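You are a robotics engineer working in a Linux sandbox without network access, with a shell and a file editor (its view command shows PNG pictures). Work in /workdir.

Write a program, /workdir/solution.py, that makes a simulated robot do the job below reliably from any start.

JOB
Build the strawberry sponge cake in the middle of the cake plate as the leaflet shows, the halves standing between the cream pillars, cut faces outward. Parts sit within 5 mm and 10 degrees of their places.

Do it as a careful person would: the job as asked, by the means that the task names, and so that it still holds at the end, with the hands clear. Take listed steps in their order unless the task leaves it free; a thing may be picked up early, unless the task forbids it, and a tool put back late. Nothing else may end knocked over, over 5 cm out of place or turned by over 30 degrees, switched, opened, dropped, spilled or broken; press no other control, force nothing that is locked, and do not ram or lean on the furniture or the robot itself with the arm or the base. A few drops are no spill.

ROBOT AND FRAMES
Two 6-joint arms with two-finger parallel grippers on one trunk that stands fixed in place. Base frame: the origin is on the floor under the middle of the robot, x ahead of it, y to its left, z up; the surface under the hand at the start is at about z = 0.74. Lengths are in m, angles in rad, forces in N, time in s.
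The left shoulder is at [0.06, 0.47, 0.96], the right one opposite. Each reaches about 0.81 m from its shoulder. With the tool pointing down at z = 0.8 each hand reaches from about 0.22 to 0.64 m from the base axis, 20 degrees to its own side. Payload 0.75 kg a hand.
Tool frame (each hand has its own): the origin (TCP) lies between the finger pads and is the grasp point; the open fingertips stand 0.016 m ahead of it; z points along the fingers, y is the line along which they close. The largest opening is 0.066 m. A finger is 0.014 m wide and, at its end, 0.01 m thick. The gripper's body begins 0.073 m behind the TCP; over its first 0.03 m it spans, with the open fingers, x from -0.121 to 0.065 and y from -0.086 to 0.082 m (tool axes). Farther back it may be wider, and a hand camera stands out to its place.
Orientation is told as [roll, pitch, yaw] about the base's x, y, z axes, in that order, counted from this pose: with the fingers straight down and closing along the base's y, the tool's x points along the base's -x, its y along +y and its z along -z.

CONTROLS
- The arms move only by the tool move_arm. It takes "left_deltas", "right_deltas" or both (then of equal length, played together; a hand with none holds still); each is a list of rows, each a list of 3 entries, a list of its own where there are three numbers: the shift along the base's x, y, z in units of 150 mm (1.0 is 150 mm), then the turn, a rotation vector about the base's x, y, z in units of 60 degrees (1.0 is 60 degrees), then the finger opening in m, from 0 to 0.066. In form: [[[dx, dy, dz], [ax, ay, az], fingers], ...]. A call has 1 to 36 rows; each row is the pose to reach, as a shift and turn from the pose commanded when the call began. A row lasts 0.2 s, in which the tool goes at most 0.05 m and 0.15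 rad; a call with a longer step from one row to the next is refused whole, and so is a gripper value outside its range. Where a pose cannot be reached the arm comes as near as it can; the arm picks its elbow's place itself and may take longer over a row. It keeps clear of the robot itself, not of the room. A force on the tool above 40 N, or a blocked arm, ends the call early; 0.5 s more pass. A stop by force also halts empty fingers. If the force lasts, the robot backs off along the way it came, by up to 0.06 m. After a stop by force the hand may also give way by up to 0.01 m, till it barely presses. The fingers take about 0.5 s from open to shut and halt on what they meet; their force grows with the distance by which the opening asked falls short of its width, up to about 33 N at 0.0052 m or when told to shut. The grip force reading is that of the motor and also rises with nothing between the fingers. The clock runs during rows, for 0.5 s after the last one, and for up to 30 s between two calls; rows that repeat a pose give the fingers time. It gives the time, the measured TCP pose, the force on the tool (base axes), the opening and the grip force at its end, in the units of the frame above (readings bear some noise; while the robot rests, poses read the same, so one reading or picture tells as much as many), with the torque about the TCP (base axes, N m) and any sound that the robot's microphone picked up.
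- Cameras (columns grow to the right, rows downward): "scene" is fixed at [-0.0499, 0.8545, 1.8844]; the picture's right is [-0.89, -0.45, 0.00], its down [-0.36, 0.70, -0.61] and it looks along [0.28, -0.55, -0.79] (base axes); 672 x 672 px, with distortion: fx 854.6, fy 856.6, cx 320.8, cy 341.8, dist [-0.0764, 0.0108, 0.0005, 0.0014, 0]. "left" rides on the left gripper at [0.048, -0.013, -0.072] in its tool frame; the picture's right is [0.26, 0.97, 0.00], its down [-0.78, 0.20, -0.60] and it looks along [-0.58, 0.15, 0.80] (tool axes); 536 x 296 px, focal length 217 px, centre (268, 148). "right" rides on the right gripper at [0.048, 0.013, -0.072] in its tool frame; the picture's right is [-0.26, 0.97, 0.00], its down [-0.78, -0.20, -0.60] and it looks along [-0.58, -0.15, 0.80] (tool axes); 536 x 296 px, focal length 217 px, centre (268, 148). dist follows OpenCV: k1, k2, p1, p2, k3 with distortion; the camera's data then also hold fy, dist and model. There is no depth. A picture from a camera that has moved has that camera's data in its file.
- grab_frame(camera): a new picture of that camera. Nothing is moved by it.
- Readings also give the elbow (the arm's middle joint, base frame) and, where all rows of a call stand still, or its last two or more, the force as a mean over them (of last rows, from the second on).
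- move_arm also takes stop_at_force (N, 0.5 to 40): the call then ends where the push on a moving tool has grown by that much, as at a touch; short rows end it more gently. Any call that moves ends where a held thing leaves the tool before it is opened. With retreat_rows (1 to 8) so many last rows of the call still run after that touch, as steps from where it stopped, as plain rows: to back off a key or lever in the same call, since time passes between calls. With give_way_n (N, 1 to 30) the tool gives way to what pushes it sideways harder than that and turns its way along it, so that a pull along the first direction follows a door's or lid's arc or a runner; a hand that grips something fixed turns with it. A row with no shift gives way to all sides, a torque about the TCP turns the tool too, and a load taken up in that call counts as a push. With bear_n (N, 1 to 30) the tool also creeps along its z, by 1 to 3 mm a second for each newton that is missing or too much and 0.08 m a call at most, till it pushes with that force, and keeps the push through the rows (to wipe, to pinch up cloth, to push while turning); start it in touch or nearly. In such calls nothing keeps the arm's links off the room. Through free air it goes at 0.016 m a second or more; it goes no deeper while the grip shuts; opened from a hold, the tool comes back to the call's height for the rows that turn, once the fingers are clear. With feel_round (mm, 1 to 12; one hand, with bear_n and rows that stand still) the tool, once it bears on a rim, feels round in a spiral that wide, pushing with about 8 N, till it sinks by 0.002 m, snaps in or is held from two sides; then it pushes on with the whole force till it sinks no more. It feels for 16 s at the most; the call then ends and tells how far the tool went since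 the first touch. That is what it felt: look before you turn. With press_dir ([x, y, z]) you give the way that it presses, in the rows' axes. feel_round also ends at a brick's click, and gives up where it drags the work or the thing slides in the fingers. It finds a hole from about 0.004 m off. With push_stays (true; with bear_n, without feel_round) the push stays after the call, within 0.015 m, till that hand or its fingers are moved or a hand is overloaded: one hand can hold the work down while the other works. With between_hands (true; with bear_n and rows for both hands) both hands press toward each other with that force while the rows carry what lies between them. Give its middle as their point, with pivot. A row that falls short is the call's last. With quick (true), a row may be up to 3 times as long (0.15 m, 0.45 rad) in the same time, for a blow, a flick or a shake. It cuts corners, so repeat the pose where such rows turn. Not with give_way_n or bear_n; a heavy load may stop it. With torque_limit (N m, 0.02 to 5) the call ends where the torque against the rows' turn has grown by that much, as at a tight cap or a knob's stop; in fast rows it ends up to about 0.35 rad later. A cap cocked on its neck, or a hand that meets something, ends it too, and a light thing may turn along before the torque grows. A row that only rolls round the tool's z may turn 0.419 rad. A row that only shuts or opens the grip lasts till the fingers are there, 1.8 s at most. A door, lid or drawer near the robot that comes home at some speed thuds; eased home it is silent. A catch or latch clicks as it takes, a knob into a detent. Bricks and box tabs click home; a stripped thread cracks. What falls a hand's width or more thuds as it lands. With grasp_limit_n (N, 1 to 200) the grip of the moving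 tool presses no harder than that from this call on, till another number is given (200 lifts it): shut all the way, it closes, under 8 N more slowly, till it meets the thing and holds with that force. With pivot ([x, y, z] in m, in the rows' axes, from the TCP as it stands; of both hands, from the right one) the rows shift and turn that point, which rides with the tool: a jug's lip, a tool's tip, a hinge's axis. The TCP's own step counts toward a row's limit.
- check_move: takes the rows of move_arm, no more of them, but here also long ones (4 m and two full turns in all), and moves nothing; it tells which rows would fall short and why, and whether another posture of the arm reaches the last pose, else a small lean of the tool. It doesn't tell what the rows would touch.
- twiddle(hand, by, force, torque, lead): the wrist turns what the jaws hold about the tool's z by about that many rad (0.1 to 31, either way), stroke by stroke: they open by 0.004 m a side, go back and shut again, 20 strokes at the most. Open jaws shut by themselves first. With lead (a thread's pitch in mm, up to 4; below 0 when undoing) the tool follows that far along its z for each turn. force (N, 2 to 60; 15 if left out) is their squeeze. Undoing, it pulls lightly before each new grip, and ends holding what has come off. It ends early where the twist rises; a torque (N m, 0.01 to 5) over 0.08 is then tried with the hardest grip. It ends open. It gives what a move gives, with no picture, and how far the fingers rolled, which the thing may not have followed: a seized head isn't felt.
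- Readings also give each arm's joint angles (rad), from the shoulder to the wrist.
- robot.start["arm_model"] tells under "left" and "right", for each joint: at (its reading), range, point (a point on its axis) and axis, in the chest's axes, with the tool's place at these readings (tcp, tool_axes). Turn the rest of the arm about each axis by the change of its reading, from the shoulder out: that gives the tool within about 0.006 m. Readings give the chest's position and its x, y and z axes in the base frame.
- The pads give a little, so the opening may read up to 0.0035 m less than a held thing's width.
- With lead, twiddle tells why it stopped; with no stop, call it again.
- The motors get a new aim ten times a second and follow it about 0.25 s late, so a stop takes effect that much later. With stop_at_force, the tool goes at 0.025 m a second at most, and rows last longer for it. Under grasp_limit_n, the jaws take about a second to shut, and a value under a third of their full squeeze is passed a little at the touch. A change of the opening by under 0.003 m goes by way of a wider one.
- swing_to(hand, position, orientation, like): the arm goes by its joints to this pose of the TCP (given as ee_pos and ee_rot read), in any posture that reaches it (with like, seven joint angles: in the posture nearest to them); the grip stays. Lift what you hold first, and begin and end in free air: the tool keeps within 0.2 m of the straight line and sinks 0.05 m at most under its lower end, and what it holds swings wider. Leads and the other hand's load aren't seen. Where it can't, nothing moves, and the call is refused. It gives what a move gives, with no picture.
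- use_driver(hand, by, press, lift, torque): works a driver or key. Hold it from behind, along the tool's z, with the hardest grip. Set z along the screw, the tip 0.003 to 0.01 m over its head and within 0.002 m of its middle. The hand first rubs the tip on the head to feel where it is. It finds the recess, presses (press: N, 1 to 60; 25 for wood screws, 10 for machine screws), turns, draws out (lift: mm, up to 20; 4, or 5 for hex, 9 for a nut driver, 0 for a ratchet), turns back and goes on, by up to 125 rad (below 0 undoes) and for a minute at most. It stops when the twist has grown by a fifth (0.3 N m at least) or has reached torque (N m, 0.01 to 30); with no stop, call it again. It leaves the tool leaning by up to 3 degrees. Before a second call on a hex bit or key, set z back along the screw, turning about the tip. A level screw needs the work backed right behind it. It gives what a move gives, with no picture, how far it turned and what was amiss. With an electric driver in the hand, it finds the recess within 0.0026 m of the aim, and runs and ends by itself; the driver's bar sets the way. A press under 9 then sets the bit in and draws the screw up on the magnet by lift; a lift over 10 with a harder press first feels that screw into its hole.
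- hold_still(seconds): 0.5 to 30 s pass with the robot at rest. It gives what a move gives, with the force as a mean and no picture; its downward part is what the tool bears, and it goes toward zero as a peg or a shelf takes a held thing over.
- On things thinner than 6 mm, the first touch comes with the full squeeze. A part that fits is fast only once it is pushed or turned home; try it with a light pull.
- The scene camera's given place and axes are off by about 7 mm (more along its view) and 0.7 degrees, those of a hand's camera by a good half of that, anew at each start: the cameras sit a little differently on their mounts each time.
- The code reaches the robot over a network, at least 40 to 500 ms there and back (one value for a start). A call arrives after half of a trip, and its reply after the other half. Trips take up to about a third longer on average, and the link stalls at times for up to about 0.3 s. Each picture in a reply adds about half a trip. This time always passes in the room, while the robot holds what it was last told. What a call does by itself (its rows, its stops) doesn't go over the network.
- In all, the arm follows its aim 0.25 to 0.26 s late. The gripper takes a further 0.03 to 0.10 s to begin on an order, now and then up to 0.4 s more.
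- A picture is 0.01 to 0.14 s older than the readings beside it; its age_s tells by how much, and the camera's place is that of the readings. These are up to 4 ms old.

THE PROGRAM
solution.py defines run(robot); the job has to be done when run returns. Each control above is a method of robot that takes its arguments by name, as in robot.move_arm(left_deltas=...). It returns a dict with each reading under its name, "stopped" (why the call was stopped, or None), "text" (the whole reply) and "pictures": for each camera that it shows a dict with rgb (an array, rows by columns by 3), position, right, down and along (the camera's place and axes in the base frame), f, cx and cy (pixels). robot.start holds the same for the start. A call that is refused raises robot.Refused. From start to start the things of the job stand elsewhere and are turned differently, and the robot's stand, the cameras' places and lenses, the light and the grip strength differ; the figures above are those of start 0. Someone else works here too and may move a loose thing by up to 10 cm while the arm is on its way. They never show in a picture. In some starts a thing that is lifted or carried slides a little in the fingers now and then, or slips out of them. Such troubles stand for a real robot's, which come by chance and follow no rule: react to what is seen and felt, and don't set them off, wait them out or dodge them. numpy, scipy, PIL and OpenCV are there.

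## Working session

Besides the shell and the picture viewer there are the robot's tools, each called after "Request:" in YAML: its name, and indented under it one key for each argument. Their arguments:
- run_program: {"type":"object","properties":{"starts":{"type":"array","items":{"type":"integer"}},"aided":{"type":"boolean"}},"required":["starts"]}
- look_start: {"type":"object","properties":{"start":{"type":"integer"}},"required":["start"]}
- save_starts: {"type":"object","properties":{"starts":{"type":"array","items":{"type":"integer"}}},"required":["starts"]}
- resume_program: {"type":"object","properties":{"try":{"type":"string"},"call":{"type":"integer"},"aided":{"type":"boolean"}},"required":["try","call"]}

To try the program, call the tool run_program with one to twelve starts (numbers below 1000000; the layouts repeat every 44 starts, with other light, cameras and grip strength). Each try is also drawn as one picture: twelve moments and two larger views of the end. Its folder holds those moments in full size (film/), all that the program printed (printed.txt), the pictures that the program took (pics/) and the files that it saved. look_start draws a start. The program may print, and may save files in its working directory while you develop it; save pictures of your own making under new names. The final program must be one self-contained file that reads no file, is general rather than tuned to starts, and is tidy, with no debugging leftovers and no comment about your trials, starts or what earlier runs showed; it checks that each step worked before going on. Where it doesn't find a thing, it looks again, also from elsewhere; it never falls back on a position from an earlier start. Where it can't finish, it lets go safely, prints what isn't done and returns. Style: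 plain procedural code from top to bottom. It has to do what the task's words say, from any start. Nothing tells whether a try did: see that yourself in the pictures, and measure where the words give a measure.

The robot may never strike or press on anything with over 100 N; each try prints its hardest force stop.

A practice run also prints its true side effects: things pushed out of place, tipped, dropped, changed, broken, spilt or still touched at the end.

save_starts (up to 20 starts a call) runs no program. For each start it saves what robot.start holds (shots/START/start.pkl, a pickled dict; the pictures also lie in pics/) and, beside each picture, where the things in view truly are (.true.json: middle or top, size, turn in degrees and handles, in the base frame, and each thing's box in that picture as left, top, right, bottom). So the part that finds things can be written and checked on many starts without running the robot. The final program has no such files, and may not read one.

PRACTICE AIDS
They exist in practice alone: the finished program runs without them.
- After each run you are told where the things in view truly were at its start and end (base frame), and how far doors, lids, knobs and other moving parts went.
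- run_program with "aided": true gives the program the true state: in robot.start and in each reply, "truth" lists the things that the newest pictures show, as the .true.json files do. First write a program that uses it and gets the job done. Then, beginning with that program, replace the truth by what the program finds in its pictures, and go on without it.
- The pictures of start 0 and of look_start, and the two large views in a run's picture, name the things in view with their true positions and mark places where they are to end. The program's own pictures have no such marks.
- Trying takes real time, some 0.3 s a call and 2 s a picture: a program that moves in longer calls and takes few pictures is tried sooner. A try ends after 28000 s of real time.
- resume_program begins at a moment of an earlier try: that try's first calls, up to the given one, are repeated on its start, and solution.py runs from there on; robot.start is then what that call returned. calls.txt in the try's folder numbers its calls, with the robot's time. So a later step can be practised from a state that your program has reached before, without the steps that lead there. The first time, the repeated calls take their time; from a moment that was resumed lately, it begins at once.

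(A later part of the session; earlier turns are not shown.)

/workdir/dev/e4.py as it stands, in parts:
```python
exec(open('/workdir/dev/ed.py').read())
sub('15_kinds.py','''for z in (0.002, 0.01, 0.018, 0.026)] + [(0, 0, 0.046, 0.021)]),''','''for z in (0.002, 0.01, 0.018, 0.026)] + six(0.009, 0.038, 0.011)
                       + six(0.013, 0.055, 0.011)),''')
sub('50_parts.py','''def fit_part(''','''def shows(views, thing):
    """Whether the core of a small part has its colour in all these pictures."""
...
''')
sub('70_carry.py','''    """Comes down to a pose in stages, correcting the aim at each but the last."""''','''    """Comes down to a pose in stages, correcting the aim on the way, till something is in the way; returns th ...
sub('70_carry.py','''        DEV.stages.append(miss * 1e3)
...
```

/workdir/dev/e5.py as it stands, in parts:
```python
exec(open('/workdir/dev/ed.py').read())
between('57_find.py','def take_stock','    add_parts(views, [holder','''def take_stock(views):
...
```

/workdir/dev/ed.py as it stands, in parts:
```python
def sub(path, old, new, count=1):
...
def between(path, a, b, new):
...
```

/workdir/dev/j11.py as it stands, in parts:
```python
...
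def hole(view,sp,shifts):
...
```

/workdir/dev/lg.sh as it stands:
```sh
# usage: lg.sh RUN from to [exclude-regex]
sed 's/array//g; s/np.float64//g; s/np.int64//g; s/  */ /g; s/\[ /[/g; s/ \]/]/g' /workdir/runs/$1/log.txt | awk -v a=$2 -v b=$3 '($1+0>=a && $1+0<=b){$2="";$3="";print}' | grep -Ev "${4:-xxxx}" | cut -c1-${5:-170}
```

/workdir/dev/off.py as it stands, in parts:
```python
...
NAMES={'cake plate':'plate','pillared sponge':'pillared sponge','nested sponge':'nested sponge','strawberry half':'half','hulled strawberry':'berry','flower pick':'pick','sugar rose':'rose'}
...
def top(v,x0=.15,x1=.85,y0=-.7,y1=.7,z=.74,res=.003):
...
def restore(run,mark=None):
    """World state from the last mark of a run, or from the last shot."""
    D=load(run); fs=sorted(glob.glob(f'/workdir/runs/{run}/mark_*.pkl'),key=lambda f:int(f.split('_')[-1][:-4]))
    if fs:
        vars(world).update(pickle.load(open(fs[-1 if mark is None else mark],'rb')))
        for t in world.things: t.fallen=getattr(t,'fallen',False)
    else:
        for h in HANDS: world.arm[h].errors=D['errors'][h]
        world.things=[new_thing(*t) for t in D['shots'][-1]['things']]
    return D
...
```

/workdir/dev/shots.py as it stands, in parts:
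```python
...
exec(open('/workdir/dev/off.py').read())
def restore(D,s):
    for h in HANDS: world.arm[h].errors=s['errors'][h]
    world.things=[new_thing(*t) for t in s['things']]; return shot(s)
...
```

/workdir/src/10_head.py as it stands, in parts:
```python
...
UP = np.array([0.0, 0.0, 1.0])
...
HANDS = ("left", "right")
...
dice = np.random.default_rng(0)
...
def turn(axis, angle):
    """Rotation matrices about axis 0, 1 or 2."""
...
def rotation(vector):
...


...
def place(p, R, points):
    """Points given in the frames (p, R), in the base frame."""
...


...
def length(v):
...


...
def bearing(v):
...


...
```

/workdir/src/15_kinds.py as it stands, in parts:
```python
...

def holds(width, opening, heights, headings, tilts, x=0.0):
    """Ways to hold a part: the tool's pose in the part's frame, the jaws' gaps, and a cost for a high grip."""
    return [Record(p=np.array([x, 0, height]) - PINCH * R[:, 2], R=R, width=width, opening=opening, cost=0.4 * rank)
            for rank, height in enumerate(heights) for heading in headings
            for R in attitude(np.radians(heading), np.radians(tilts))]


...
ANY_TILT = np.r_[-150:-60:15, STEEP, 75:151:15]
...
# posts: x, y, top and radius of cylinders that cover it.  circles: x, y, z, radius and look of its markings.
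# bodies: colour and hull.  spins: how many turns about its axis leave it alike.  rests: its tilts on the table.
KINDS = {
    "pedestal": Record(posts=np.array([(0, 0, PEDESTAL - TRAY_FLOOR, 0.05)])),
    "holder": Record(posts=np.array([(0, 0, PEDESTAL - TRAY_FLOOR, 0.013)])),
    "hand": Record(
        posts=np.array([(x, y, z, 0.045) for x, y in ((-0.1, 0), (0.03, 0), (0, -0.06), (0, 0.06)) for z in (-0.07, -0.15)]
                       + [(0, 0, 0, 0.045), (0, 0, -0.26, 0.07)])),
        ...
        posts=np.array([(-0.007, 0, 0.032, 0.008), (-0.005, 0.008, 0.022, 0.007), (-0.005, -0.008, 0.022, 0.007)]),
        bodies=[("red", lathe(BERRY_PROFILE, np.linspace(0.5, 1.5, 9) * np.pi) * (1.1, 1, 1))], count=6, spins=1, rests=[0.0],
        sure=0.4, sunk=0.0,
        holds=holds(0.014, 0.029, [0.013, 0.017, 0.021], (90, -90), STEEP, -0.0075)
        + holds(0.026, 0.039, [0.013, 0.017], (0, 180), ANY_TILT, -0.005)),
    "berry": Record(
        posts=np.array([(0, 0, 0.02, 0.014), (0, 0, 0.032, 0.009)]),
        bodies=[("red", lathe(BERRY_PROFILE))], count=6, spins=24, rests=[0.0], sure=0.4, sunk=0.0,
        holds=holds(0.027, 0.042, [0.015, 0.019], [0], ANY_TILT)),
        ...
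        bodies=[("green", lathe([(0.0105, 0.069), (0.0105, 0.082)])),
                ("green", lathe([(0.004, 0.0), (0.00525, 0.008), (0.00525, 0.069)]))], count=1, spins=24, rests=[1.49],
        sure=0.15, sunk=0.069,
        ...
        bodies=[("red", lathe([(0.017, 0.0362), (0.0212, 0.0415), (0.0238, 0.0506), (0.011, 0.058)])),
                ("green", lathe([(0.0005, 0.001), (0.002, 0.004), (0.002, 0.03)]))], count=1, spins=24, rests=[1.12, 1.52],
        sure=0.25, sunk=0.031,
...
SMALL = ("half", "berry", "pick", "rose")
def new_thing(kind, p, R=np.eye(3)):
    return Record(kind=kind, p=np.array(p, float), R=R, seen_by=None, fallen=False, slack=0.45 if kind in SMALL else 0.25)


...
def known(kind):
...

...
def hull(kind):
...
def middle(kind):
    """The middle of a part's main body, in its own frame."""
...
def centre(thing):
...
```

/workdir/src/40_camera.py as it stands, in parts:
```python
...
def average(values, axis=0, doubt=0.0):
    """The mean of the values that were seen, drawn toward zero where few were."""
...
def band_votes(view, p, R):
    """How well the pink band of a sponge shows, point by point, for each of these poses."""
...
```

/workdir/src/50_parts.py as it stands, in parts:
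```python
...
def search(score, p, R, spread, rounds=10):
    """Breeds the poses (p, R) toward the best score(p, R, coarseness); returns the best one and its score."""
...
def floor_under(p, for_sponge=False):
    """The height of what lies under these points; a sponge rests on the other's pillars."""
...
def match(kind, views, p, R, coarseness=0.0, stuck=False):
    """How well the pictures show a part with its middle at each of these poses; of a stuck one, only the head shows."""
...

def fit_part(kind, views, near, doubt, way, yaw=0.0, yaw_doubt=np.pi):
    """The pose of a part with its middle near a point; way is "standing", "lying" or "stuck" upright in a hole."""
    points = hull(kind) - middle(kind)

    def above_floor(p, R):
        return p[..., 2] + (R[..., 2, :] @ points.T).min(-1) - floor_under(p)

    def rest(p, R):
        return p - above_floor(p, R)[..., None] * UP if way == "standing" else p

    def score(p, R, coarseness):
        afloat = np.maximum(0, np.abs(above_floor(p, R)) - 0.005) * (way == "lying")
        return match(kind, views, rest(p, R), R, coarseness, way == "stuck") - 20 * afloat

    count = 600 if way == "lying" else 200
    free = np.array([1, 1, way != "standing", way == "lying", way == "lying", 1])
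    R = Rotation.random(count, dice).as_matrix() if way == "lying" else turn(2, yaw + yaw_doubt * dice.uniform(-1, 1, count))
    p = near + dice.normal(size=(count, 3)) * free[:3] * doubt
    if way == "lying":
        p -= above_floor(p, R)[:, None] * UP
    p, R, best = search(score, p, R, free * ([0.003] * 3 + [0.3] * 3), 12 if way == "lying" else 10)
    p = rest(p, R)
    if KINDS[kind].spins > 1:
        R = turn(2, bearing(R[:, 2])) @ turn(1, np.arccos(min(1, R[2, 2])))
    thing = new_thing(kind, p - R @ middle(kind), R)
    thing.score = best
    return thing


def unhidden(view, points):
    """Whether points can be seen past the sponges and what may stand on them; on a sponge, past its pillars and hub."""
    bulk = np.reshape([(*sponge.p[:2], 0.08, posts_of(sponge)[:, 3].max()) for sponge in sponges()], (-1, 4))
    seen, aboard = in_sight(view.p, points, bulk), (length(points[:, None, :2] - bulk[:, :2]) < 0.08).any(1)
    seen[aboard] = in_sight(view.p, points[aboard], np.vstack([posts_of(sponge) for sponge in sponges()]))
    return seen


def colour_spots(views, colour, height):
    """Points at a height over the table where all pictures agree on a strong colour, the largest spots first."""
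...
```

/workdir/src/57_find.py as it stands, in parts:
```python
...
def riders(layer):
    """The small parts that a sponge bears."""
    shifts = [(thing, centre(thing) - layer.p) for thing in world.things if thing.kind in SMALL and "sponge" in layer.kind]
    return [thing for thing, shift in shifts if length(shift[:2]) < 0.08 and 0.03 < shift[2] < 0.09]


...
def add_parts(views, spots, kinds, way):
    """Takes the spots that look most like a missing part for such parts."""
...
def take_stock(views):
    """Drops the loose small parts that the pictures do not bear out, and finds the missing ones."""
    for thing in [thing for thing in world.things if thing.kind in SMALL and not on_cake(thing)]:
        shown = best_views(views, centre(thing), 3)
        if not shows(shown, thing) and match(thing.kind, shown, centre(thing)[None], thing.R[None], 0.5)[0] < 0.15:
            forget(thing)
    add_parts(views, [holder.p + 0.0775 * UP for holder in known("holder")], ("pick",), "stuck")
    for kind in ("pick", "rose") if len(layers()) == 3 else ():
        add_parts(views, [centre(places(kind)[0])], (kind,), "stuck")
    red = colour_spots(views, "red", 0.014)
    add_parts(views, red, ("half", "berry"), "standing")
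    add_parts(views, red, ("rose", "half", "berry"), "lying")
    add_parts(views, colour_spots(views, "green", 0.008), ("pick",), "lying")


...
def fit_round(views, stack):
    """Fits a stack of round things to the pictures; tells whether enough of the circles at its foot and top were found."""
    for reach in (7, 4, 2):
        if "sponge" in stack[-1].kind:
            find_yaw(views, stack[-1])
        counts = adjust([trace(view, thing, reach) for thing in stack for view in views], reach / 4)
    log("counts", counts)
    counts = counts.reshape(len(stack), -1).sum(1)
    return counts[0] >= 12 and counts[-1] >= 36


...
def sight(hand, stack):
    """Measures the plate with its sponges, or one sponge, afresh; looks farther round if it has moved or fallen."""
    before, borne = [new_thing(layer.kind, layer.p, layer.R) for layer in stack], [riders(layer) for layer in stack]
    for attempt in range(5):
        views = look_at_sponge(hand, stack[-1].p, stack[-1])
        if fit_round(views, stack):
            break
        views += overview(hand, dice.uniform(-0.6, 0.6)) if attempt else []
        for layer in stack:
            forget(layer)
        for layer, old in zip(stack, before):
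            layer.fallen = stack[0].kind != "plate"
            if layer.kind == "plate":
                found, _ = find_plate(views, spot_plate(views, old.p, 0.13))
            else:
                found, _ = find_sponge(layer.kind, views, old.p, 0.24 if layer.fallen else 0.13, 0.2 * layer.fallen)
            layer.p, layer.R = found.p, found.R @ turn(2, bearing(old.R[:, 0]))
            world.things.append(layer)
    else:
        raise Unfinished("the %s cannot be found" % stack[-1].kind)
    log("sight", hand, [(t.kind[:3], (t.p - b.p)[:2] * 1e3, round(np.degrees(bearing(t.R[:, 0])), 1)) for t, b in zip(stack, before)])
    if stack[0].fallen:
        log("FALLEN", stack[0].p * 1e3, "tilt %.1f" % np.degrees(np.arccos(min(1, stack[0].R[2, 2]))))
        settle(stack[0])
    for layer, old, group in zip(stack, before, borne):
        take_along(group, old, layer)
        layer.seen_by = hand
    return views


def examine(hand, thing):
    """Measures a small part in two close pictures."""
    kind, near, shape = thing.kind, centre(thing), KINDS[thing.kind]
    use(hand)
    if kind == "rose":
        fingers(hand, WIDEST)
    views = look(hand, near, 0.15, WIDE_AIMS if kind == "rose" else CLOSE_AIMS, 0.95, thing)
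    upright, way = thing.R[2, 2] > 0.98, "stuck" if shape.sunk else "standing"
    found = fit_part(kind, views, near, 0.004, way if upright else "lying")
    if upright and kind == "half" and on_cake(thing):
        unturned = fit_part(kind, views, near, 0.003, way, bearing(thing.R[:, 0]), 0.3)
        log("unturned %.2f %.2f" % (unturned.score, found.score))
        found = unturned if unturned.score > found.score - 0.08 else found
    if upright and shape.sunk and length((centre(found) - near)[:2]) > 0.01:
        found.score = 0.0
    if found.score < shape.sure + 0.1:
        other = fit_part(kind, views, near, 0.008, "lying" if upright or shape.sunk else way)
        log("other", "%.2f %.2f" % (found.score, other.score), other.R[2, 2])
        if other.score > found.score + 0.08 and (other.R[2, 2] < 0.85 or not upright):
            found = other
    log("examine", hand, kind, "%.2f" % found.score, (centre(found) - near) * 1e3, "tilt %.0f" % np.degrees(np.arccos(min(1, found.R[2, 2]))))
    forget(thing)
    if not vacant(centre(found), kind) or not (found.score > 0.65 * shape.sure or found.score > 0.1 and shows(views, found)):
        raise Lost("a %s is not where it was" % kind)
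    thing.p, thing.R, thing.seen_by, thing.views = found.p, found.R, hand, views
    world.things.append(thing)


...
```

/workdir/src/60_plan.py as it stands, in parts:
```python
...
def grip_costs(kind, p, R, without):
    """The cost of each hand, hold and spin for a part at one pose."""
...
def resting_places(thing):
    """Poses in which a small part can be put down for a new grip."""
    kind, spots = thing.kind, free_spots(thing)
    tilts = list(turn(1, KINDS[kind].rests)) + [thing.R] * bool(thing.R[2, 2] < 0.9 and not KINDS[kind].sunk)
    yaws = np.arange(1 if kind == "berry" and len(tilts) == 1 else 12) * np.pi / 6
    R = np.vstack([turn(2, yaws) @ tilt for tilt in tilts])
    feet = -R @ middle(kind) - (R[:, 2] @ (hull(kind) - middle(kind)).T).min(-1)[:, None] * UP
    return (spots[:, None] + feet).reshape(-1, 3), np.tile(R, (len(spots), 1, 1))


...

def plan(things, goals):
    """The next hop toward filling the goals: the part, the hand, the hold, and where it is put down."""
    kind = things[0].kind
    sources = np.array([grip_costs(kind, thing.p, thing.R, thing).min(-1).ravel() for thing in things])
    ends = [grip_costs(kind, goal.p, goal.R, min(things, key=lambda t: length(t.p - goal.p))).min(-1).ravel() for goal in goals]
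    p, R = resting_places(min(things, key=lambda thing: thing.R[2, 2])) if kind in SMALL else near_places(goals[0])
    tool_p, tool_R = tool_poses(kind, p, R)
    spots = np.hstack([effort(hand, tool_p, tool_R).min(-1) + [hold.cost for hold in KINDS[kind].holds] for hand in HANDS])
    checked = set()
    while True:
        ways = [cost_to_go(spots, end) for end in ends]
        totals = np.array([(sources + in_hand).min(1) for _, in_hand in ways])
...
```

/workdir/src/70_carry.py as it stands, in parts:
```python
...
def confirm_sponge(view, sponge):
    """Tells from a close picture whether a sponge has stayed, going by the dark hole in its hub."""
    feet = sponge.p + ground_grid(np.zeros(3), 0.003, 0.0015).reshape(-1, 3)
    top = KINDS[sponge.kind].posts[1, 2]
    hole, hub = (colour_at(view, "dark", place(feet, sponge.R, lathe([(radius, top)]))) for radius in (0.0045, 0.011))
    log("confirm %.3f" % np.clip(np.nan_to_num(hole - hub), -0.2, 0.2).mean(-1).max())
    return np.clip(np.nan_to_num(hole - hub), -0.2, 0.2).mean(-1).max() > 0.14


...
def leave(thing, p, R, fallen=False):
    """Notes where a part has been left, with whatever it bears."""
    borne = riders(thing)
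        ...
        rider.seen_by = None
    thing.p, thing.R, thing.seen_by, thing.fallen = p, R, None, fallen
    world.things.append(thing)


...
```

View /workdir/view/a.png

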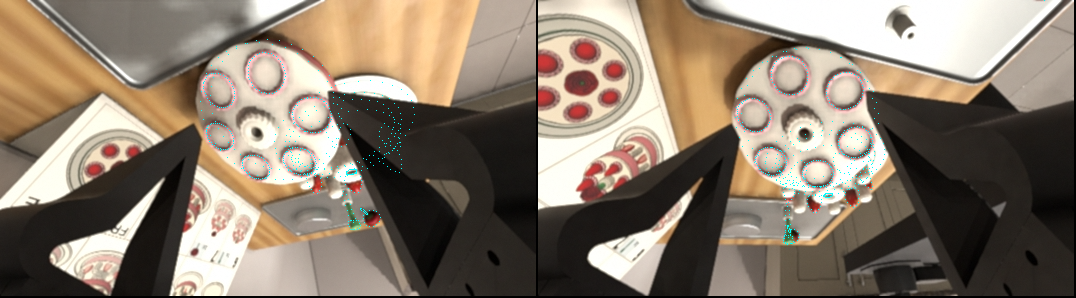

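```bash
cd /workdir; cat dev/ed.py; cp -r src dev/old/src_018; cat > /tmp/e1.py <<'E'
exec(open('/workdir/dev/ed.py').read())
sub('15_kinds', "spins: how many turns about its axis leave it alike.  rests: its tilts on the table.", "spins: how many turns about its axis leave it alike.  lies: its tilts when it lies flat.")
sub('15_kinds', """count=6, spins=1, rests=[0.0],
        sure=0.4, sunk=0.0,""", """count=6, spins=1,
        lies=[1.57, -1.82], sure=0.4, sunk=0.0,""")
sub('15_kinds', """        + holds(0.026, 0.039, [0.013, 0.017], (0, 180), ANY_TILT, -0.005)),""", """        + holds(0.026, 0.039, [0.013, 0.017], (0, 180), ANY_TILT, -0.005)
        + holds(0.026, 0.039, [0.0125], [0], [37.5, 45, 52.5], -0.0105, cost=1.5)),""")
sub('15_kinds', "def holds(width, opening, heights, headings, tilts, x=0.0):", "def holds(width, opening, heights, headings, tilts, x=0.0, cost=0.0):")
sub('15_kinds', "opening=opening, cost=0.4 * rank)", "opening=opening, cost=cost + 0.4 * rank)")
sub('15_kinds', "count=6, spins=24, rests=[0.0], sure", "count=6, spins=24, lies=[1.75, 1.95], sure")
sub('15_kinds', "spins=24, rests=[1.49],", "spins=24, lies=[1.49],")
sub('15_kinds', "spins=24, rests=[1.12, 1.52],", "spins=24, lies=[1.12, 1.52],")
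sub('15_kinds', "seen_by=None, fallen=False, slack=0.45 if kind in SMALL else 0.25)", "seen_by=None, looks=0, fallen=False,\n                  slack=0.45 if kind in SMALL else 0.25)")
between('50_parts', "def fit_part(", "def unhidden(", '''def fit_part(kind, views, near, doubt, way, tilt=0.0, yaw=0.0, yaw_doubt=np.pi):
    """The pose of a part with its middle near a point; it is "resting" with that tilt, "leaning" anyhow or "stuck" in a hole."""
    points, leaning = hull(kind) - middle(kind), way == "leaning"

    def above_floor(p, R):
        return p[..., 2] + (R[..., 2, :] @ points.T).min(-1) - floor_under(p)

    def rest(p, R):
        return p - above_floor(p, R)[..., None] * UP if way == "resting" else p

    def score(p, R, coarseness):
        afloat = np.maximum(0, np.abs(above_floor(p, R)) - 0.005) * leaning
        return match(kind, views, rest(p, R), R, coarseness, way == "stuck") - 20 * afloat

    free = np.array([1, 1, way != "resting", leaning, leaning, 1])
    R = Rotation.random(600, dice).as_matrix() if leaning else turn(2, yaw + yaw_doubt * dice.uniform(-1, 1, 200)) @ turn(1, tilt)
    p = near + dice.normal(size=(len(R), 3)) * free[:3] * doubt
    if leaning:
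        p -= above_floor(p, R)[:, None] * UP
    p, R, best = search(score, p, R, free * ([0.003] * 3 + [0.3] * 3), 12 if leaning else 10)
    p = rest(p, R)
    if KINDS[kind].spins > 1:
        R = turn(2, bearing(R[:, 2])) @ turn(1, np.arccos(min(1, R[2, 2])))
    thing = new_thing(kind, p - R @ middle(kind), R)
    thing.score = best
    return thing


def fit_toppled(kind, views, near, doubt):
    """The pose of a part that is not upright: lying flat, unless leaning on something fits clearly better."""
    flat = max((fit_part(kind, views, near, doubt, "resting", tilt) for tilt in KINDS[kind].lies), key=lambda fit: fit.score)
    leaning = fit_part(kind, views, near, doubt, "leaning")
    log("toppled %.2f %.2f" % (flat.score, leaning.score))
    return leaning if leaning.score > flat.score + 0.06 else flat


''')
sub('57_find', '''add_parts(views, red, ("half", "berry"), "standing")
    add_parts(views, red, ("rose", "half", "berry"), "lying")
    add_parts(views, colour_spots(views, "green", 0.008), ("pick",), "lying")''', '''add_parts(views, red, ("half", "berry"), "resting")
    add_parts(views, red, ("rose", "half", "berry"), "leaning")
    add_parts(views, colour_spots(views, "green", 0.008), ("pick",), "leaning")''')
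sub('57_find', '''"stuck" if shape.sunk else "standing"
    found = fit_part(kind, views, near, 0.004, way if upright else "lying")''', '''"stuck" if shape.sunk else "resting"
    found = fit_part(kind, views, near, 0.004, way) if upright else fit_toppled(kind, views, near, 0.004)''')
sub('57_find', "near, 0.003, way, bearing(thing.R[:, 0]), 0.3)", "near, 0.003, way, yaw=bearing(thing.R[:, 0]), yaw_doubt=0.3)")
sub('57_find', '''other = fit_part(kind, views, near, 0.008, "lying" if upright or shape.sunk else way)''', '''other = fit_toppled(kind, views, near, 0.008) if upright or shape.sunk else fit_part(kind, views, near, 0.008, way)''')
sub('57_find', '''    thing.p, thing.R, thing.seen_by, thing.views = found.p, found.R, hand, views
''', '''    thing.p, thing.R, thing.seen_by, thing.views, thing.looks = found.p, found.R, hand, views, thing.looks + 1
''')
sub('57_find', '''    return [thing for thing, shift in shifts if length(shift[:2]) < 0.08 and 0.03 < shift[2] < 0.09]''', '''    return [thing for thing, shift in shifts
            if length(shift[:2]) < (0.015 if KINDS[thing.kind].sunk else 0.08) and 0.03 < shift[2] < 0.09]''')
sub('57_find', '''    counts = counts.reshape(len(stack), -1).sum(1)
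    return counts[0] >= 12 and counts[-1] >= 36''', '''    counts, top = counts.reshape(len(stack), -1).sum(1), stack[-1]
    band = average(np.hstack([band_votes(view, top.p[None], top.R[None])[0] for view in views]), doubt=2)
    log("band %.3f" % band)
    return counts[0] >= 12 and counts[-1] >= (36 if top.kind == "plate" or band > 0.04 else 120)''')
sub('57_find', '''        if fit_round(views, stack):
            break''', '''        if (attempt or not stack[0].fallen) and fit_round(views, stack):
            break''')
sub('57_find', "for attempt in range(5):\n        views = look_at_sponge", "for attempt in range(6):\n        views = look_at_sponge")
sub('60_plan', '''    tilts = list(turn(1, KINDS[kind].rests)) + [thing.R] * bool(thing.R[2, 2] < 0.9 and not KINDS[kind].sunk)''',
 '''    tilts = list(turn(1, KINDS[kind].lies)) if KINDS[kind].sunk else [np.eye(3)] + [thing.R] * bool(thing.R[2, 2] < 0.9)''')
sub('60_plan', '''    sources = np.array([grip_costs(kind, thing.p, thing.R, thing).min(-1).ravel() for thing in things])''',
 '''    sources = np.array([(grip_costs(kind, thing.p, thing.R, thing).min(-1) + dithering(thing)).ravel() for thing in things])''')
sub('60_plan', '''def plan(things, goals):''', '''def dithering(thing):
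    """What it costs each hand to take over a part that has been looked at again and again."""
    return np.array([[2 * max(0, thing.looks - 2) ** 2 * (thing.seen_by not in (hand, None))] for hand in HANDS])


def plan(things, goals):''')
sub('70_carry', "thing.p, thing.R, thing.seen_by, thing.fallen = p, R, None, fallen", "thing.p, thing.R, thing.seen_by, thing.looks, thing.fallen = p, R, None, 0, fallen")
sub('70_carry', ".mean(-1).max() > 0.14", ".mean(-1).max() > 0.12")
E
python3 /tmp/e1.py; cat > dev/k7.py <<'E'
exec(open('/workdir/dev/shots.py').read().split('if __name__')[0])
import builtins
def log(*a): LOG.append(a)
for run in sys.argv[2:]:
    D=restore(run,0); S=D['shots']; clocks=np.array([s['state']['clock'] for s in S])
    for l in open(f'runs/{run}/log.txt'):
        w=l.split()
        if len(w)>5 and w[3]=='examine' and w[5]==sys.argv[1] and int(w[-1])>30:
            i=int(np.argmin(np.abs(clocks-float(w[0])))); V=[restore(D,S[k]) for k in (i-1,i)]
            T=[t for t in (S[i]['truth'] or [])+(S[i-1]['truth'] or []) if NAMES.get(t['name'])==w[5] and t.get('tilt',0)>30]
            if not T: continue
            th=min(known(w[5]),key=lambda t:length(centre(t)-T[0]['centre'])); LOG=[]
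            f=fit_toppled(w[5],V,centre(th),0.004); c=place(f.p,f.R,hull(w[5])@np.eye(3)); mid=f.p+f.R@((hull(w[5]).min(0)+hull(w[5]).max(0))/2)
            print(run[4:],w[0],'old',w[6],w[-1],LOG[0][0],'tilt %.0f true %d'%(np.degrees(np.arccos(f.R[2,2])),T[0]['tilt']),'xz %.2f'%f.R[2,0],(mid-T[0]['centre'])*1e3,'dir %.0f'%np.degrees(bearing(f.R[:,2])),T[0]['yaw'])
E
python3 dev/k7.py half 018_start52 018_start55 | cut -c1-140 | awk 'NR%2==0'
```

```text
def sub(path, old, new, count=1):
    path=path if path.startswith('/') else '/workdir/src/'+path
    s=open(path).read(); assert old in s,(path,old); open(path,'w').write(s.replace(old,new,count))
def between(path, a, b, new):
    path=path if path.startswith('/') else '/workdir/src/'+path
    s=open(path).read(); i=s.index(a); j=s.index(b,i+1) if b else len(s); open(path,'w').write(s[:i]+new+s[j:])Traceback (most recent call last):
  File "/tmp/e1.py", line 2, in <module>
    sub('15_kinds', "spins: how many turns about its axis leave it alike.  rests: its tilts on the table.", "spins: how many turns about its axis leave it alike.  lies: its tilts when it lies flat.")
    ~~~^^^^^^^^^^^^^^^^^^^^^^^^^^^^^^^^^^^^^^^^^^^^^^^^^^^^^^^^^^^^^^^^^^^^^^^^^^^^^^^^^^^^^^^^^^^^^^^^^^^^^^^^^^^^^^^^^^^^^^^^^^^^^^^^^^^^^^^^^^^^^^^^^^^^^^^^^^^^^^^^^^^^^^^^^^^^^^^^^^^^^^^^^^^^^^^^
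  File "<string>", line 3, in sub
FileNotFoundError: [Errno 2] No such file or directory: '/workdir/src/15_kinds'
Traceback (most recent call last):
  File "/workdir/dev/k7.py", line 5, in <module>
    D=restore(run,0); S=D['shots']; clocks=np.array([s['state']['clock'] for s in S])
  File "<string>", line 4, in restore
TypeError: 'int' object is not subscriptable
```

```bash
cd /workdir; sed -i "s|else '/workdir/src/'+path$|else '/workdir/src/'+path.replace('.py','')+'.py'|" dev/ed.py; python3 /tmp/e1.py; sed -i 's/^def restore(D,s):/restore_mark=restore\ndef restore(D,s):/' dev/shots.py; sed -i 's/D=restore(run,0)/D=restore_mark(run,0)/' dev/k7.py; sed -i "s/for t in world.things: t.fallen=getattr(t,'fallen',False)/for t in world.things: t.fallen=getattr(t,'fallen',False); t.looks=getattr(t,'looks',0)/" dev/off.py; python3 dev/k7.py half 018_start52 018_start55 | cut -c1-140 | awk 'NR%2==0'
```

```text
start52 695.7 old 0.67 96 toppled 0.72 0.76 tilt 90 true 90 xz -1.00 [-5.37  0.68 -0.29] dir 94 82.0
start52 749.7 old 0.74 92 toppled 0.72 0.49 tilt 90 true 90 xz -1.00 [-4.22  1.15 -0.29] dir 95 84.0
start52 805.2 old 0.60 112 toppled 0.72 0.72 tilt 90 true 90 xz -1.00 [-4.37  0.66 -0.29] dir 98 86.0
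start52 861.4 old 0.75 94 toppled 0.68 0.73 tilt 90 true 90 xz -1.00 [-4.37  1.3  -0.29] dir 98 85.0
start52 917.3 old 0.75 96 toppled 0.69 0.62 tilt 90 true 90 xz -1.00 [-4.65  1.7  -0.29] dir 100 86.0
start52 989.4 old 0.73 93 toppled 0.72 0.72 tilt 90 true 90 xz -1.00 [-4.28  0.94 -0.29] dir 97 84.0
start52 1050.1 old 0.69 88 toppled 0.69 0.71 tilt 90 true 90 xz -1.00 [-4.35  1.35 -0.29] dir 89 78.0
start52 1110.6 old 0.74 92 toppled 0.73 0.56 tilt 90 true 90 xz -1.00 [-3.99  1.27 -0.29] dir 89 75.0
start52 1167.4 old 0.60 81 toppled 0.69 0.53 tilt 90 true 90 xz -1.00 [-4.31  0.41 -0.29] dir 86 73.0
start52 1255.8 old 0.49 101 toppled 0.72 0.68 tilt 90 true 90 xz -1.00 [-5.19  1.54 -0.29] dir 87 75.0
start52 1314.1 old 0.71 94 toppled 0.68 0.71 tilt 90 true 90 xz -1.00 [-5.18  0.56 -0.29] dir 88 75.0
start52 1439.9 old 0.50 76 toppled 0.68 0.50 tilt 90 true 90 xz -1.00 [-4.55  0.59 -0.29] dir 89 76.0
start52 1497.9 old 0.71 93 toppled 0.71 0.71 tilt 90 true 90 xz -1.00 [-4.5   0.88 -0.29] dir 89 77.0
start52 1551.3 old 0.75 92 toppled 0.72 0.53 tilt 90 true 90 xz -1.00 [-4.56  0.97 -0.29] dir 91 79.0
start55 436.0 old 0.52 112 toppled 0.65 0.47 tilt 90 true 90 xz -1.00 [-1.94  5.19 -0.29] dir 99 155.0
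start55 696.4 old 0.73 84 toppled 0.73 0.47 tilt 90 true 90 xz -1.00 [-1.36  4.91 -0.29] dir 99 86.0
start55 787.9 old 0.76 97 toppled 0.68 0.72 tilt 90 true 90 xz -1.00 [-3.37  5.49 -0.29] dir 96 86.0
start55 850.5 old 0.76 91 toppled 0.74 0.71 tilt 90 true 90 xz -1.00 [-1.76  4.7  -0.29] dir 99 86.0
start55 907.1 old 0.70 99 toppled 0.71 0.53 tilt 90 true 90 xz -1.00 [-1.9   4.39 -0.29] dir 100 88.0
start55 964.6 old 0.74 87 toppled 0.73 0.76 tilt 90 true 90 xz -1.00 [-1.85  5.1  -0.29] dir 101 87.0
start55 1087.2 old 0.77 95 toppled 0.69 0.72 tilt 90 true 90 xz -1.00 [-1.72  5.29 -0.29] dir 98 87.0
start55 1142.6 old 0.72 93 toppled 0.72 0.75 tilt 90 true 90 xz -1.00 [-1.62  4.24 -0.29] dir 99 86.0
start55 1196.2 old 0.60 116 toppled 0.73 0.71 tilt 90 true 90 xz -1.00 [-1.61  5.37 -0.29] dir 99 85.0
```

```bash
cd /workdir; python3 dev/k7.py rose $(ls runs | grep "^01[78]") | cut -c1-140 | head -40; python3 dev/k7.py berry 018_start49 018_start54 018_start60 018_start64 | cut -c1-140;  python3 dev/k7.py pick 018_start49 018_start50 018_start57 018_start64 018_start71| cut -c1-140
```

```text
start29 156.3 old 0.53 62 toppled 0.52 0.53 tilt 64 true 64 xz -0.90 [-2.6  -6.08  0.85] dir 18 -78.0
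start29 1816.8 old 0.53 63 toppled 0.52 0.54 tilt 64 true 64 xz -0.90 [-1.51 -4.15  0.85] dir 10 -87.0
start29 1940.7 old 0.53 88 toppled 0.50 0.55 tilt 87 true 87 xz -1.00 [-1.08 -3.93  3.7 ] dir -14 -103.0
start29 1982.4 old 0.50 66 toppled 0.52 0.51 tilt 64 true 64 xz -0.90 [-1.6  -4.85  0.85] dir -88 -171.0
start29 2001.2 old 0.59 65 toppled 0.58 0.59 tilt 64 true 64 xz -0.90 [-0.61 -3.58  0.85] dir -88 -171.0
start61 1384.8 old 0.37 63 toppled 0.44 0.45 tilt 64 true 64 xz -0.90 [-4.5  -5.72  0.85] dir -87 176.0
start68 1267.7 old 0.60 65 toppled 0.60 0.61 tilt 64 true 64 xz -0.90 [3.71 0.69 0.85] dir 16 130.0
start68 1303.7 old 0.58 67 toppled 0.60 0.58 tilt 64 true 64 xz -0.90 [3.08 0.9  0.85] dir 6 103.0
start70 1206.9 old 0.41 150 toppled 0.21 0.38 tilt 153 true 151 xz -0.46 [ 0.53 -1.29 -0.49] dir -30 133.0
start70 1243.1 old 0.51 90 toppled 0.40 0.48 tilt 90 true 87 xz -1.00 [ 0.05 -1.96 -0.68] dir -59 23.0
start50 153.7 old 0.41 63 toppled 0.41 0.41 tilt 64 true 64 xz -0.90 [-2.37 -1.28  0.85] dir -104 160.0
start50 188.2 old 0.44 65 toppled 0.44 0.44 tilt 64 true 64 xz -0.90 [-3.47 -0.84  0.85] dir -103 160.0
start50 223.0 old 0.43 65 toppled 0.42 0.42 tilt 64 true 64 xz -0.90 [-2.43 -1.82  0.85] dir -113 150.0
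start50 258.2 old 0.45 63 toppled 0.43 0.44 tilt 64 true 64 xz -0.90 [-2.37 -1.15  0.85] dir -123 140.0
start50 296.2 old 0.45 65 toppled 0.44 0.44 tilt 64 true 64 xz -0.90 [-2.61 -0.95  0.85] dir -124 139.0
start50 330.5 old 0.29 61 toppled 0.29 0.30 tilt 64 true 64 xz -0.90 [-2.03 -1.39  0.85] dir -129 137.0
start50 361.7 old 0.43 63 toppled 0.42 0.41 tilt 64 true 64 xz -0.90 [-2.46 -1.76  0.85] dir -128 136.0
start50 392.3 old 0.29 61 toppled 0.29 0.24 tilt 64 true 64 xz -0.90 [-1.08 -2.15  0.85] dir -131 136.0
start54 167.9 old 0.44 64 toppled 0.44 0.44 tilt 64 true 64 xz -0.90 [-1.46 -1.47  0.85] dir 138 40.0
start54 212.6 old 0.47 65 toppled 0.45 0.47 tilt 64 true 64 xz -0.90 [-0.41 -0.7   0.85] dir 117 21.0
start71 1377.8 old 0.46 152 toppled 0.24 0.47 tilt 152 true 151 xz -0.48 [1.75 1.27 1.13] dir -118 14.0
start71 1506.0 old 0.48 89 toppled 0.33 0.49 tilt 90 true 87 xz -1.00 [ 3.67  1.25 -0.62] dir 117 -155.0
start49 1310.1 old 0.72 109 toppled 0.67 0.72 tilt 100 true 112 xz -0.98 [1.69 2.04 1.71] dir -86 -162.0
start49 1348.2 old 0.69 102 toppled 0.67 0.69 tilt 100 true 100 xz -0.98 [1.2  1.27 0.71] dir -95 -174.0
start49 1481.5 old 0.66 108 toppled 0.63 0.68 tilt 112 true 112 xz -0.93 [2.13 1.02 0.79] dir -175 -151.0
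start49 1506.3 old 0.69 105 toppled 0.67 0.68 tilt 112 true 112 xz -0.93 [2.87 0.87 0.79] dir -176 -151.0
start49 1547.2 old 0.68 104 toppled 0.66 0.68 tilt 100 true 112 xz -0.98 [3.06 1.02 1.71] dir -179 -151.0
start49 1593.6 old 0.68 109 toppled 0.66 0.69 tilt 112 true 112 xz -0.93 [2.21 0.92 0.79] dir 125 149.0
start49 1626.7 old 0.68 111 toppled 0.58 0.69 tilt 112 true 112 xz -0.93 [1.16 1.9  3.14] dir 124 149.0
start49 1657.3 old 0.44 112 toppled 0.39 0.44 tilt 112 true 112 xz -0.93 [2.72 0.42 0.79] dir 125 149.0
start54 1571.6 old 0.68 105 toppled 0.68 0.68 tilt 100 true 100 xz -0.98 [-1.8  -1.48  0.71] dir 14 113.0
start54 1625.8 old 0.67 100 toppled 0.66 0.67 tilt 100 true 100 xz -0.98 [-2.5  -2.07  0.71] dir 10 111.0
start54 1680.3 old 0.69 101 toppled 0.68 0.69 tilt 100 true 100 xz -0.98 [-1.67 -1.05  0.71] dir -78 19.0
start60 1531.5 old 0.59 110 toppled 0.58 0.58 tilt 112 true 112 xz -0.93 [-0.6   5.62  0.79] dir 94 12.0
start60 1585.5 old 0.65 112 toppled 0.63 0.64 tilt 112 true 112 xz -0.93 [0.38 6.74 0.79] dir 95 11.0
start64 1054.4 old 0.58 116 toppled 0.64 0.64 tilt 100 true 100 xz -0.98 [ 3.5  -7.23  0.71] dir 151 75.0
start64 1543.5 old 0.71 101 toppled 0.70 0.71 tilt 100 true 100 xz -0.98 [ 2.   -5.12  0.71] dir 155 76.0
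start64 1599.7 old 0.70 105 toppled 0.71 0.72 tilt 100 true 100 xz -0.98 [ 2.82 -5.48  0.71] dir 123 45.0
start64 1629.1 old 0.73 103 toppled 0.70 0.73 tilt 100 true 100 xz -0.98 [ 2.1  -4.64  0.71] dir 122 45.0
start49 1809.3 old 0.54 78 toppled 0.30 0.44 tilt 81 true 79 xz -0.99 [ 2.89  2.85 -1.77] dir -105 -28.0
start49 1830.8 old 0.55 78 toppled 0.34 0.50 tilt 76 true 79 xz -0.97 [ 1.25  1.51 -0.02] dir -109 -28.0
start49 1855.3 old 0.41 80 toppled 0.30 0.57 tilt 78 true 79 xz -0.98 [0.66 1.28 0.08] dir -108 -28.0
start49 1877.2 old 0.34 86 toppled 0.33 0.37 tilt 85 true 79 xz -1.00 [-1.86  1.11 -6.79] dir -112 -28.0
start50 1759.8 old 0.49 84 toppled 0.47 0.40 tilt 85 true 85 xz -1.00 [-0.51 -0.88  0.21] dir 163 -93.0
start50 1893.9 old 0.44 87 toppled 0.43 0.45 tilt 85 true 86 xz -1.00 [-0.07 -0.46  0.21] dir 116 -157.0
start57 1260.2 old 0.26 79 toppled 0.27 0.25 tilt 85 true 90 xz -1.00 [13.25 -5.09  3.21] dir 170 -98.0
start57 1373.9 old 0.23 85 toppled 0.21 0.24 tilt 85 true 94 xz -1.00 [-4.81 -2.1   2.21] dir -6 -95.0
start64 1781.8 old 0.49 81 toppled 0.49 0.50 tilt 85 true 86 xz -1.00 [ 5.84 -6.6   0.21] dir 159 -110.0
start64 1815.7 old 0.50 79 toppled 0.48 0.50 tilt 85 true 86 xz -1.00 [ 6.78 -7.1   0.21] dir 89 180.0
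start71 1308.0 old 0.49 80 toppled 0.48 0.49 tilt 85 true 86 xz -1.00 [0.22 1.29 0.21] dir 172 -98.0
```

```bash
cd /workdir; sh dev/lg.sh 018_start50 100 400 "counts|confirm|toppled" 150 | head -40;  sh dev/lg.sh 018_start49 1290 1700 "counts|confirm|toppled|sight|OFFSET" 130 | head -50
```

```text
115.7   calibrate [0.5 -0. 0.8] [6, 8]
115.7   survey [[0 0 0 60 0 0 0 67 0 0 38 36 21 0 0 84 115 98 77 81 93 0 30 78 75 95 98 105 21 12]
115.7   stock [0, 0, 0, 0] 0.3465177399945988 0.7465177399945988 [('pla', ([486., -59., 740.])), ('nes', ([618., -348., 774.])), ('pil', ([617., 250.,
115.7   plan rose right 15.2 [665.6 -113.4 740.1] [633.9 -124.9 740.1] None
153.7   examine right rose 0.41 [0.7 -0.6 0.2] tilt 63
153.7   plan rose right 15.2 [666.1 -113.8 740.6] [626.8 -122.3 740.6] None
164.2   grasp right rose miss [0.4 0.6 1.9] tilt 30 h 53 [-0.1 -1.6 -1.5] [-0.7 0.3 -1.5]
175.6   put miss [-0.4 0.2 -1.7] gap 41.1 41.1 tilt 30 [-0.3 -0.4 -7.2] [-1. -1.6 0.1] [0.4 0.5 0.4]
188.2   examine right rose 0.44 [0.2 -1.1 0.] tilt 65
188.2   OFFSET 12.22
188.2   plan rose right 14.4 [626.2 -122.6 741.8] [633.1 -123.8 741.8] None
202.9   grasp right rose miss [-1.4 -0.9 -2.3] tilt 23 h 53 [-0.8 1.1 -0.5] [0.5 -0.8 0.7]
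214.2   put miss [-1. 1. -1.] gap 41.4 41.4 tilt 23 [-1.5 -0.6 -6.7] [0.1 0.8 -2.3] [-0.6 0.1 -1.3]
223.0   examine right rose 0.43 [1.8 -2. -0.3] tilt 65
223.0   OFFSET 12.16
223.0   plan rose right 14.3 [634.4 -125.5 741.8] [639.2 -126.9 741.8] None
234.7   grasp right rose miss [0.5 -0.1 -1.8] tilt 23 h 53 [1.2 -0.4 2.2] [-0.6 -2.6 -3.9]
245.8   put miss [0.1 1.4 -0.8] gap 40.6 40.6 tilt 23 [-0.5 -1.7 -4.4] [0.3 -0.3 -2.5] [-0.9 -0.2 -1.7]
258.2   examine right rose 0.45 [0.8 -0.1 -1.] tilt 63
258.2   OFFSET 12.29
258.2   plan rose right 14.1 [640.2 -127.8 739.4] [639.3 -127.8 739.4] None
272.1   grasp right rose miss [-2. 0.1 -2.3] tilt 23 h 53 [-0.9 1.2 -1.6] [1.9 1.4 5.2]
283.0   put miss [-1.5 0. -1.6] gap 40.4 40.4 tilt 23 [-1.7 -3.3 -8.6] [1.3 0.4 -0.2] [-1.8 -0.4 -1.1]
296.2   examine right rose 0.45 [0.9 -1. 0.8] tilt 65
296.2   OFFSET 12.22
296.2   plan rose right 14.1 [641.3 -129. 741.1] [640.4 -128. 741.1] None
310.7   grasp right rose miss [-2.1 -1. -0.3] tilt 23 h 53 [-0. 0.7 -1.6] [0.6 0.2 1.5]
321.9   put miss [0. -0.4 -1.6] gap 40.1 39.8 tilt 23 [-1.5 -2.3 -5.2] [-0.2 -1. -1.] [0.4 -0.4 -1.2]
330.5   other 0.29 0.29 0.4564222898291905
330.5   examine right rose 0.29 [-0.4 -0.4 -0.1] tilt 61
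330.5   OFFSET 12.26
330.5   plan rose right 14.1 [641.8 -131.3 738.5] [642.2 -130.8 738.5] None
341.3   grasp right rose miss [-1.6 -1.5 -3.4] tilt 22 h 53 [0.3 -1. -1.7] [2.6 -0.9 3.2]
352.5   put miss [1.7 -1.3 0.1] gap 39.5 39.5 tilt 22 [-0.7 -3.2 -6.7] [-1.6 1.7 -0.] [-0.8 -1.1 -1.6]
361.7   examine right rose 0.43 [-2.5 0. -0.] tilt 63
361.7   OFFSET 12.30
361.7   plan rose right 14.1 [640.6 -130.9 739.5] [643.1 -130.9 739.5] None
372.3   grasp right rose miss [-0.6 -1.8 -0.7] tilt 23 h 53 [0.8 0.5 2.4] [0.7 -1.2 -1.9]
383.4   put miss [-1.2 0.9 -2.] gap 39.8 39.8 tilt 23 [-2.1 -1.6 -4.2] [1.5 -1.4 -0.5] [-2.4 2.4 -0.7]
392.3   other 0.29 0.24 -0.23752354554282437
1295.5   put miss [-0.3 -0.4 -0.4] gap 26.6 26.6 tilt 8 [-0.8 -0.2 -0.8] [0.2 -0.5 -0.3] [-0. 0.5 1.9]
1302.9   other 0.44 0.48 0.996602482174114
1302.9   examine right berry 0.44 [-0.2 1. 0.] tilt 0
1302.9   plan berry right 1.6 [393.4 -159.4 744.] [340.4 64. 844.] None
1310.1   other 0.32 0.72 -0.3289713797902164
1310.1   examine right berry 0.72 [-0.7 -3.9 -2.5] tilt 109
1310.1   plan berry right 15.3 [391.7 -148.2 762.8] [295. -184.3 762.8] None
1328.4   grasp right berry miss [0.1 -0.9 -0.8] tilt 15 h 14 [1.2 0.7 1.3] [1.3 0. 1.3]
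1339.2   put miss [-0.5 0.7 -1.] gap 33.0 33.0 tilt 15 [-0.8 -0.1 -0.4] [0.8 -0.8 -0.3] [-0.6 1.3 0.3]
1348.2   examine right berry 0.69 [0.2 -1.3 -0.8] tilt 102
1348.2   plan berry right 4.6 [297.8 -185.1 760.1] [340.4 64. 844.] None
1365.5   grasp right berry miss [0.3 0.8 0.4] tilt 42 h 19 [1.7 0.6 1.9] [-0.4 -0.6 0.4]
1381.6   put miss [-1.8 -0.1 -15.1] gap 26.6 26.6 tilt 60 [0.3 -1.6 -2.8] [-1.4 -0.4 -2.] [-1.6 -0.3 -8.8]
1383.3   LOST the berry does not go into its place
1459.7   stock [0, 0, 0, 0]
1459.7   plan berry right 1.0 [261.1 -178.7 744.] [341.2 64. 844.] None
1474.6   plan berry right 1.0 [261.1 -178.7 744.] [340.2 63.9 844.] None
1481.5   other 0.31 0.66 -0.3022157652414616
1481.5   examine right berry 0.66 [-3.8 0.8 -5.3] tilt 108
1481.5   plan berry right 5.3 [272.5 -176.6 759.6] [340.2 63.9 844.] None
1494.8   LOST the berry has moved
1494.8   plan berry right 5.3 [272.6 -176.6 759.6] [340.2 63.9 844.] None
1506.3   examine right berry 0.69 [0.7 -0.2 1.8] tilt 105
1506.3   plan berry right 4.5 [273.4 -177.2 760.8] [340.2 63.9 844.] None
1517.3   ASTRAY [6.9 -32.4 5.3] [-2. -7.3 14.6]
1522.3   grasp right berry miss [-6.8 15.8 -61.3] tilt 45 h 19 [-1.6 -0.3 -8.8] [-6.8 15.8 -33.3]
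1524.0   LOST the fingers cannot get round the berry
1524.0   plan berry right 6.7 [273.6 -177. 760.8] [304.4 -212.3 760.4] None
1547.2   examine right berry 0.68 [-0.3 -0.1 0.] tilt 104
1547.2   plan berry right 6.6 [273.5 -177.4 760.4] [304.2 -212.6 760.1] None
1573.1   grasp right berry miss [0.3 1.2 0.3] tilt 1 h 13 [-0.4 0.5 -2.2] [0.6 -0.4 -0.1]
1585.3   put miss [-1.1 -0.7 -1.5] gap 26.5 26.5 tilt 1 [-0.4 0.1 0.1] [-0.1 0.4 0.1] [0.3 1.3 -0.2]
1593.6   examine right berry 0.68 [0.1 1.1 -1.1] tilt 109
1593.6   plan berry left 4.0 [304.6 -210.9 760.3] [340.2 63.9 844.] None
1610.8   plan berry left 4.0 [304.6 -210.9 760.3] [341.2 64.7 844.] None
1626.7   examine left berry 0.68 [-1. 1.2 2.9] tilt 111
1626.7   plan berry left 4.0 [303.5 -209.5 763.8] [341.2 64.7 844.] None
1646.5   grasp left berry miss [-6.6 0.2 -13.] tilt 51 h 19 [-1. -1.2 1.] [-4.7 -0.9 -2.4]
1648.7   LOST the fingers cannot get round the berry
1648.7   plan berry left 6.5 [303.7 -209.4 763.8] [341.2 64.7 844.] None
1657.3   other 0.44 0.27 1.0
1657.3   examine left berry 0.44 [-0.1 -0.1 0.] tilt 112
1657.3   plan berry left 6.2 [303.4 -209.5 764.2] [341.2 64.7 844.] None
1674.8   grasp left berry miss [-1.8 0.4 -0.5] tilt 37 h 17 [2.7 -0.6 6.7] [-0. -1.8 3.3]
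1692.7   put miss [-0.8 -0.2 -1.8] gap 26.4 26.4 tilt 75 [1.3 0.9 -0.8] [0.2 0.1 -0.4] [0.1 0.4 0.4]
```

```bash
cd /workdir; cat > /tmp/e2.py <<'E'
exec(open('/workdir/dev/ed.py').read())
sub('50_parts','''    R = Rotation.random(600, dice).as_matrix() if leaning else turn(2, yaw + yaw_doubt * dice.uniform(-1, 1, 200)) @ turn(1, tilt)
    p = near + dice.normal(size=(len(R), 3)) * free[:3] * doubt
    if leaning:
        p -= above_floor(p, R)[:, None] * UP
''','''    R = turn(2, yaw + yaw_doubt * dice.uniform(-1, 1, 200)) @ turn(1, tilt)
    if leaning:
        R = np.vstack([Rotation.random(500, dice).as_matrix(), rotation(0.15 * dice.normal(size=(200, 3))) @ R])
    p = near + dice.normal(size=(len(R), 3)) * free[:3] * doubt
    if leaning:
        p -= above_floor(p, R)[:, None] * UP
''')
sub('50_parts','''    leaning = fit_part(kind, views, near, doubt, "leaning")
''','''    leaning = fit_part(kind, views, near, doubt, "leaning", np.arccos(flat.R[2, 2]) * -np.sign(flat.R[2, 0]), bearing(flat.R[:, 1]) - np.pi / 2, 0.1)
''')
E
python3 /tmp/e2.py; python3 dev/k7.py pick 018_start49 018_start57| cut -c1-140; python3 dev/k7.py pick 018_start49 018_start57| cut -c1-140; cat dev/simjob.py
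```

```text
start49 1809.3 old 0.54 78 toppled 0.30 0.54 tilt 77 true 79 xz -0.98 [ 1.69  1.33 -0.95] dir -110 -28.0
start49 1830.8 old 0.55 78 toppled 0.32 0.55 tilt 79 true 79 xz -0.98 [0.92 0.9  0.  ] dir -108 -28.0
start49 1855.3 old 0.41 80 toppled 0.30 0.57 tilt 79 true 79 xz -0.98 [0.82 1.56 0.04] dir -108 -28.0
start49 1877.2 old 0.34 86 toppled 0.32 0.56 tilt 78 true 79 xz -0.98 [ 0.93  1.06 -0.01] dir -108 -28.0
start57 1260.2 old 0.26 79 toppled 0.26 0.27 tilt 85 true 90 xz -1.00 [17.15 -5.9   3.21] dir 170 -98.0
start57 1373.9 old 0.23 85 toppled 0.22 0.25 tilt 85 true 94 xz -1.00 [ 3.4  -2.77  2.21] dir -5 -95.0
start49 1809.3 old 0.54 78 toppled 0.30 0.54 tilt 77 true 79 xz -0.98 [ 1.69  1.33 -0.95] dir -110 -28.0
start49 1830.8 old 0.55 78 toppled 0.32 0.55 tilt 79 true 79 xz -0.98 [0.92 0.9  0.  ] dir -108 -28.0
start49 1855.3 old 0.41 80 toppled 0.30 0.57 tilt 79 true 79 xz -0.98 [0.82 1.56 0.04] dir -108 -28.0
start49 1877.2 old 0.34 86 toppled 0.32 0.56 tilt 78 true 79 xz -0.98 [ 0.93  1.06 -0.01] dir -108 -28.0
start57 1260.2 old 0.26 79 toppled 0.26 0.27 tilt 85 true 90 xz -1.00 [17.15 -5.9   3.21] dir 170 -98.0
start57 1373.9 old 0.23 85 toppled 0.22 0.25 tilt 85 true 94 xz -1.00 [ 3.4  -2.77  2.21] dir -5 -95.0
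"""Runs the job logic on true layouts with perfect execution."""
exec(open('/workdir/dev/simplan.py').read().split("def goals_for")[0])
OUT=[]
def log(*a): pass
def measure(hand,t): t.seen_by=hand
def sight(hand,stack):
    for t in stack: t.seen_by=hand
def search_table(kind): pass
def recover(s): raise s
def carry(hop):
    rough=hop.grip is not None
    if not rough: choose_spins(hop)
    t=hop.thing
    for h in HANDS: world.arm[h].parked=h!=hop.hand
    riders=[o for o in known('half') if t.kind=='pillared sponge' and on_cake(o)]; before=new_thing(t.kind,t.p,t.R)
    t.p,t.R=hop.end.p,hop.end.R; take_along(riders,before,t)
    direct=min(offset(t,g) for g in places(t.kind))<0.1
    OUT.append({'pillared sponge':'S','nested sponge':'N'}.get(t.kind,t.kind[0])+hop.hand[0].upper()+('t' if hop.turns else '%.0f'%hop.cost if direct else '>')+'!'*rough)
if __name__=='__main__':
  for i in map(int,sys.argv[1:]):
    from_truth(i); c=the('plate').p; t0=time.time(); OUT.clear(); n={k:len(known(k)) for k in KINDS}
    for kinds in (["pillared sponge", "half", "pillared sponge"],["nested sponge"],["berry","pick"]):
        for kind in kinds:
            try:
                while kind in SMALL and kind!='pick' and missing(kind):
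                    p,R=resting_places(new_thing(kind,[0,0,0])); k=dice.choice(np.flatnonzero((p[:,1]*(1 if kind=='half' else -1)>0.25)&(p[:,0]<0.55))); world.things.append(new_thing(kind,p[k],R[k]))
                if known(kind): build(kind)
            except Unfinished as e: OUT.append('FAIL-'+kind)
            except IndexError: OUT.append('?')
    print(i,*['%.2f'%length((c-SHOULDER[h])[:2]) for h in HANDS],*OUT,'%.0fs'%(time.time()-t0),flush=True)
```

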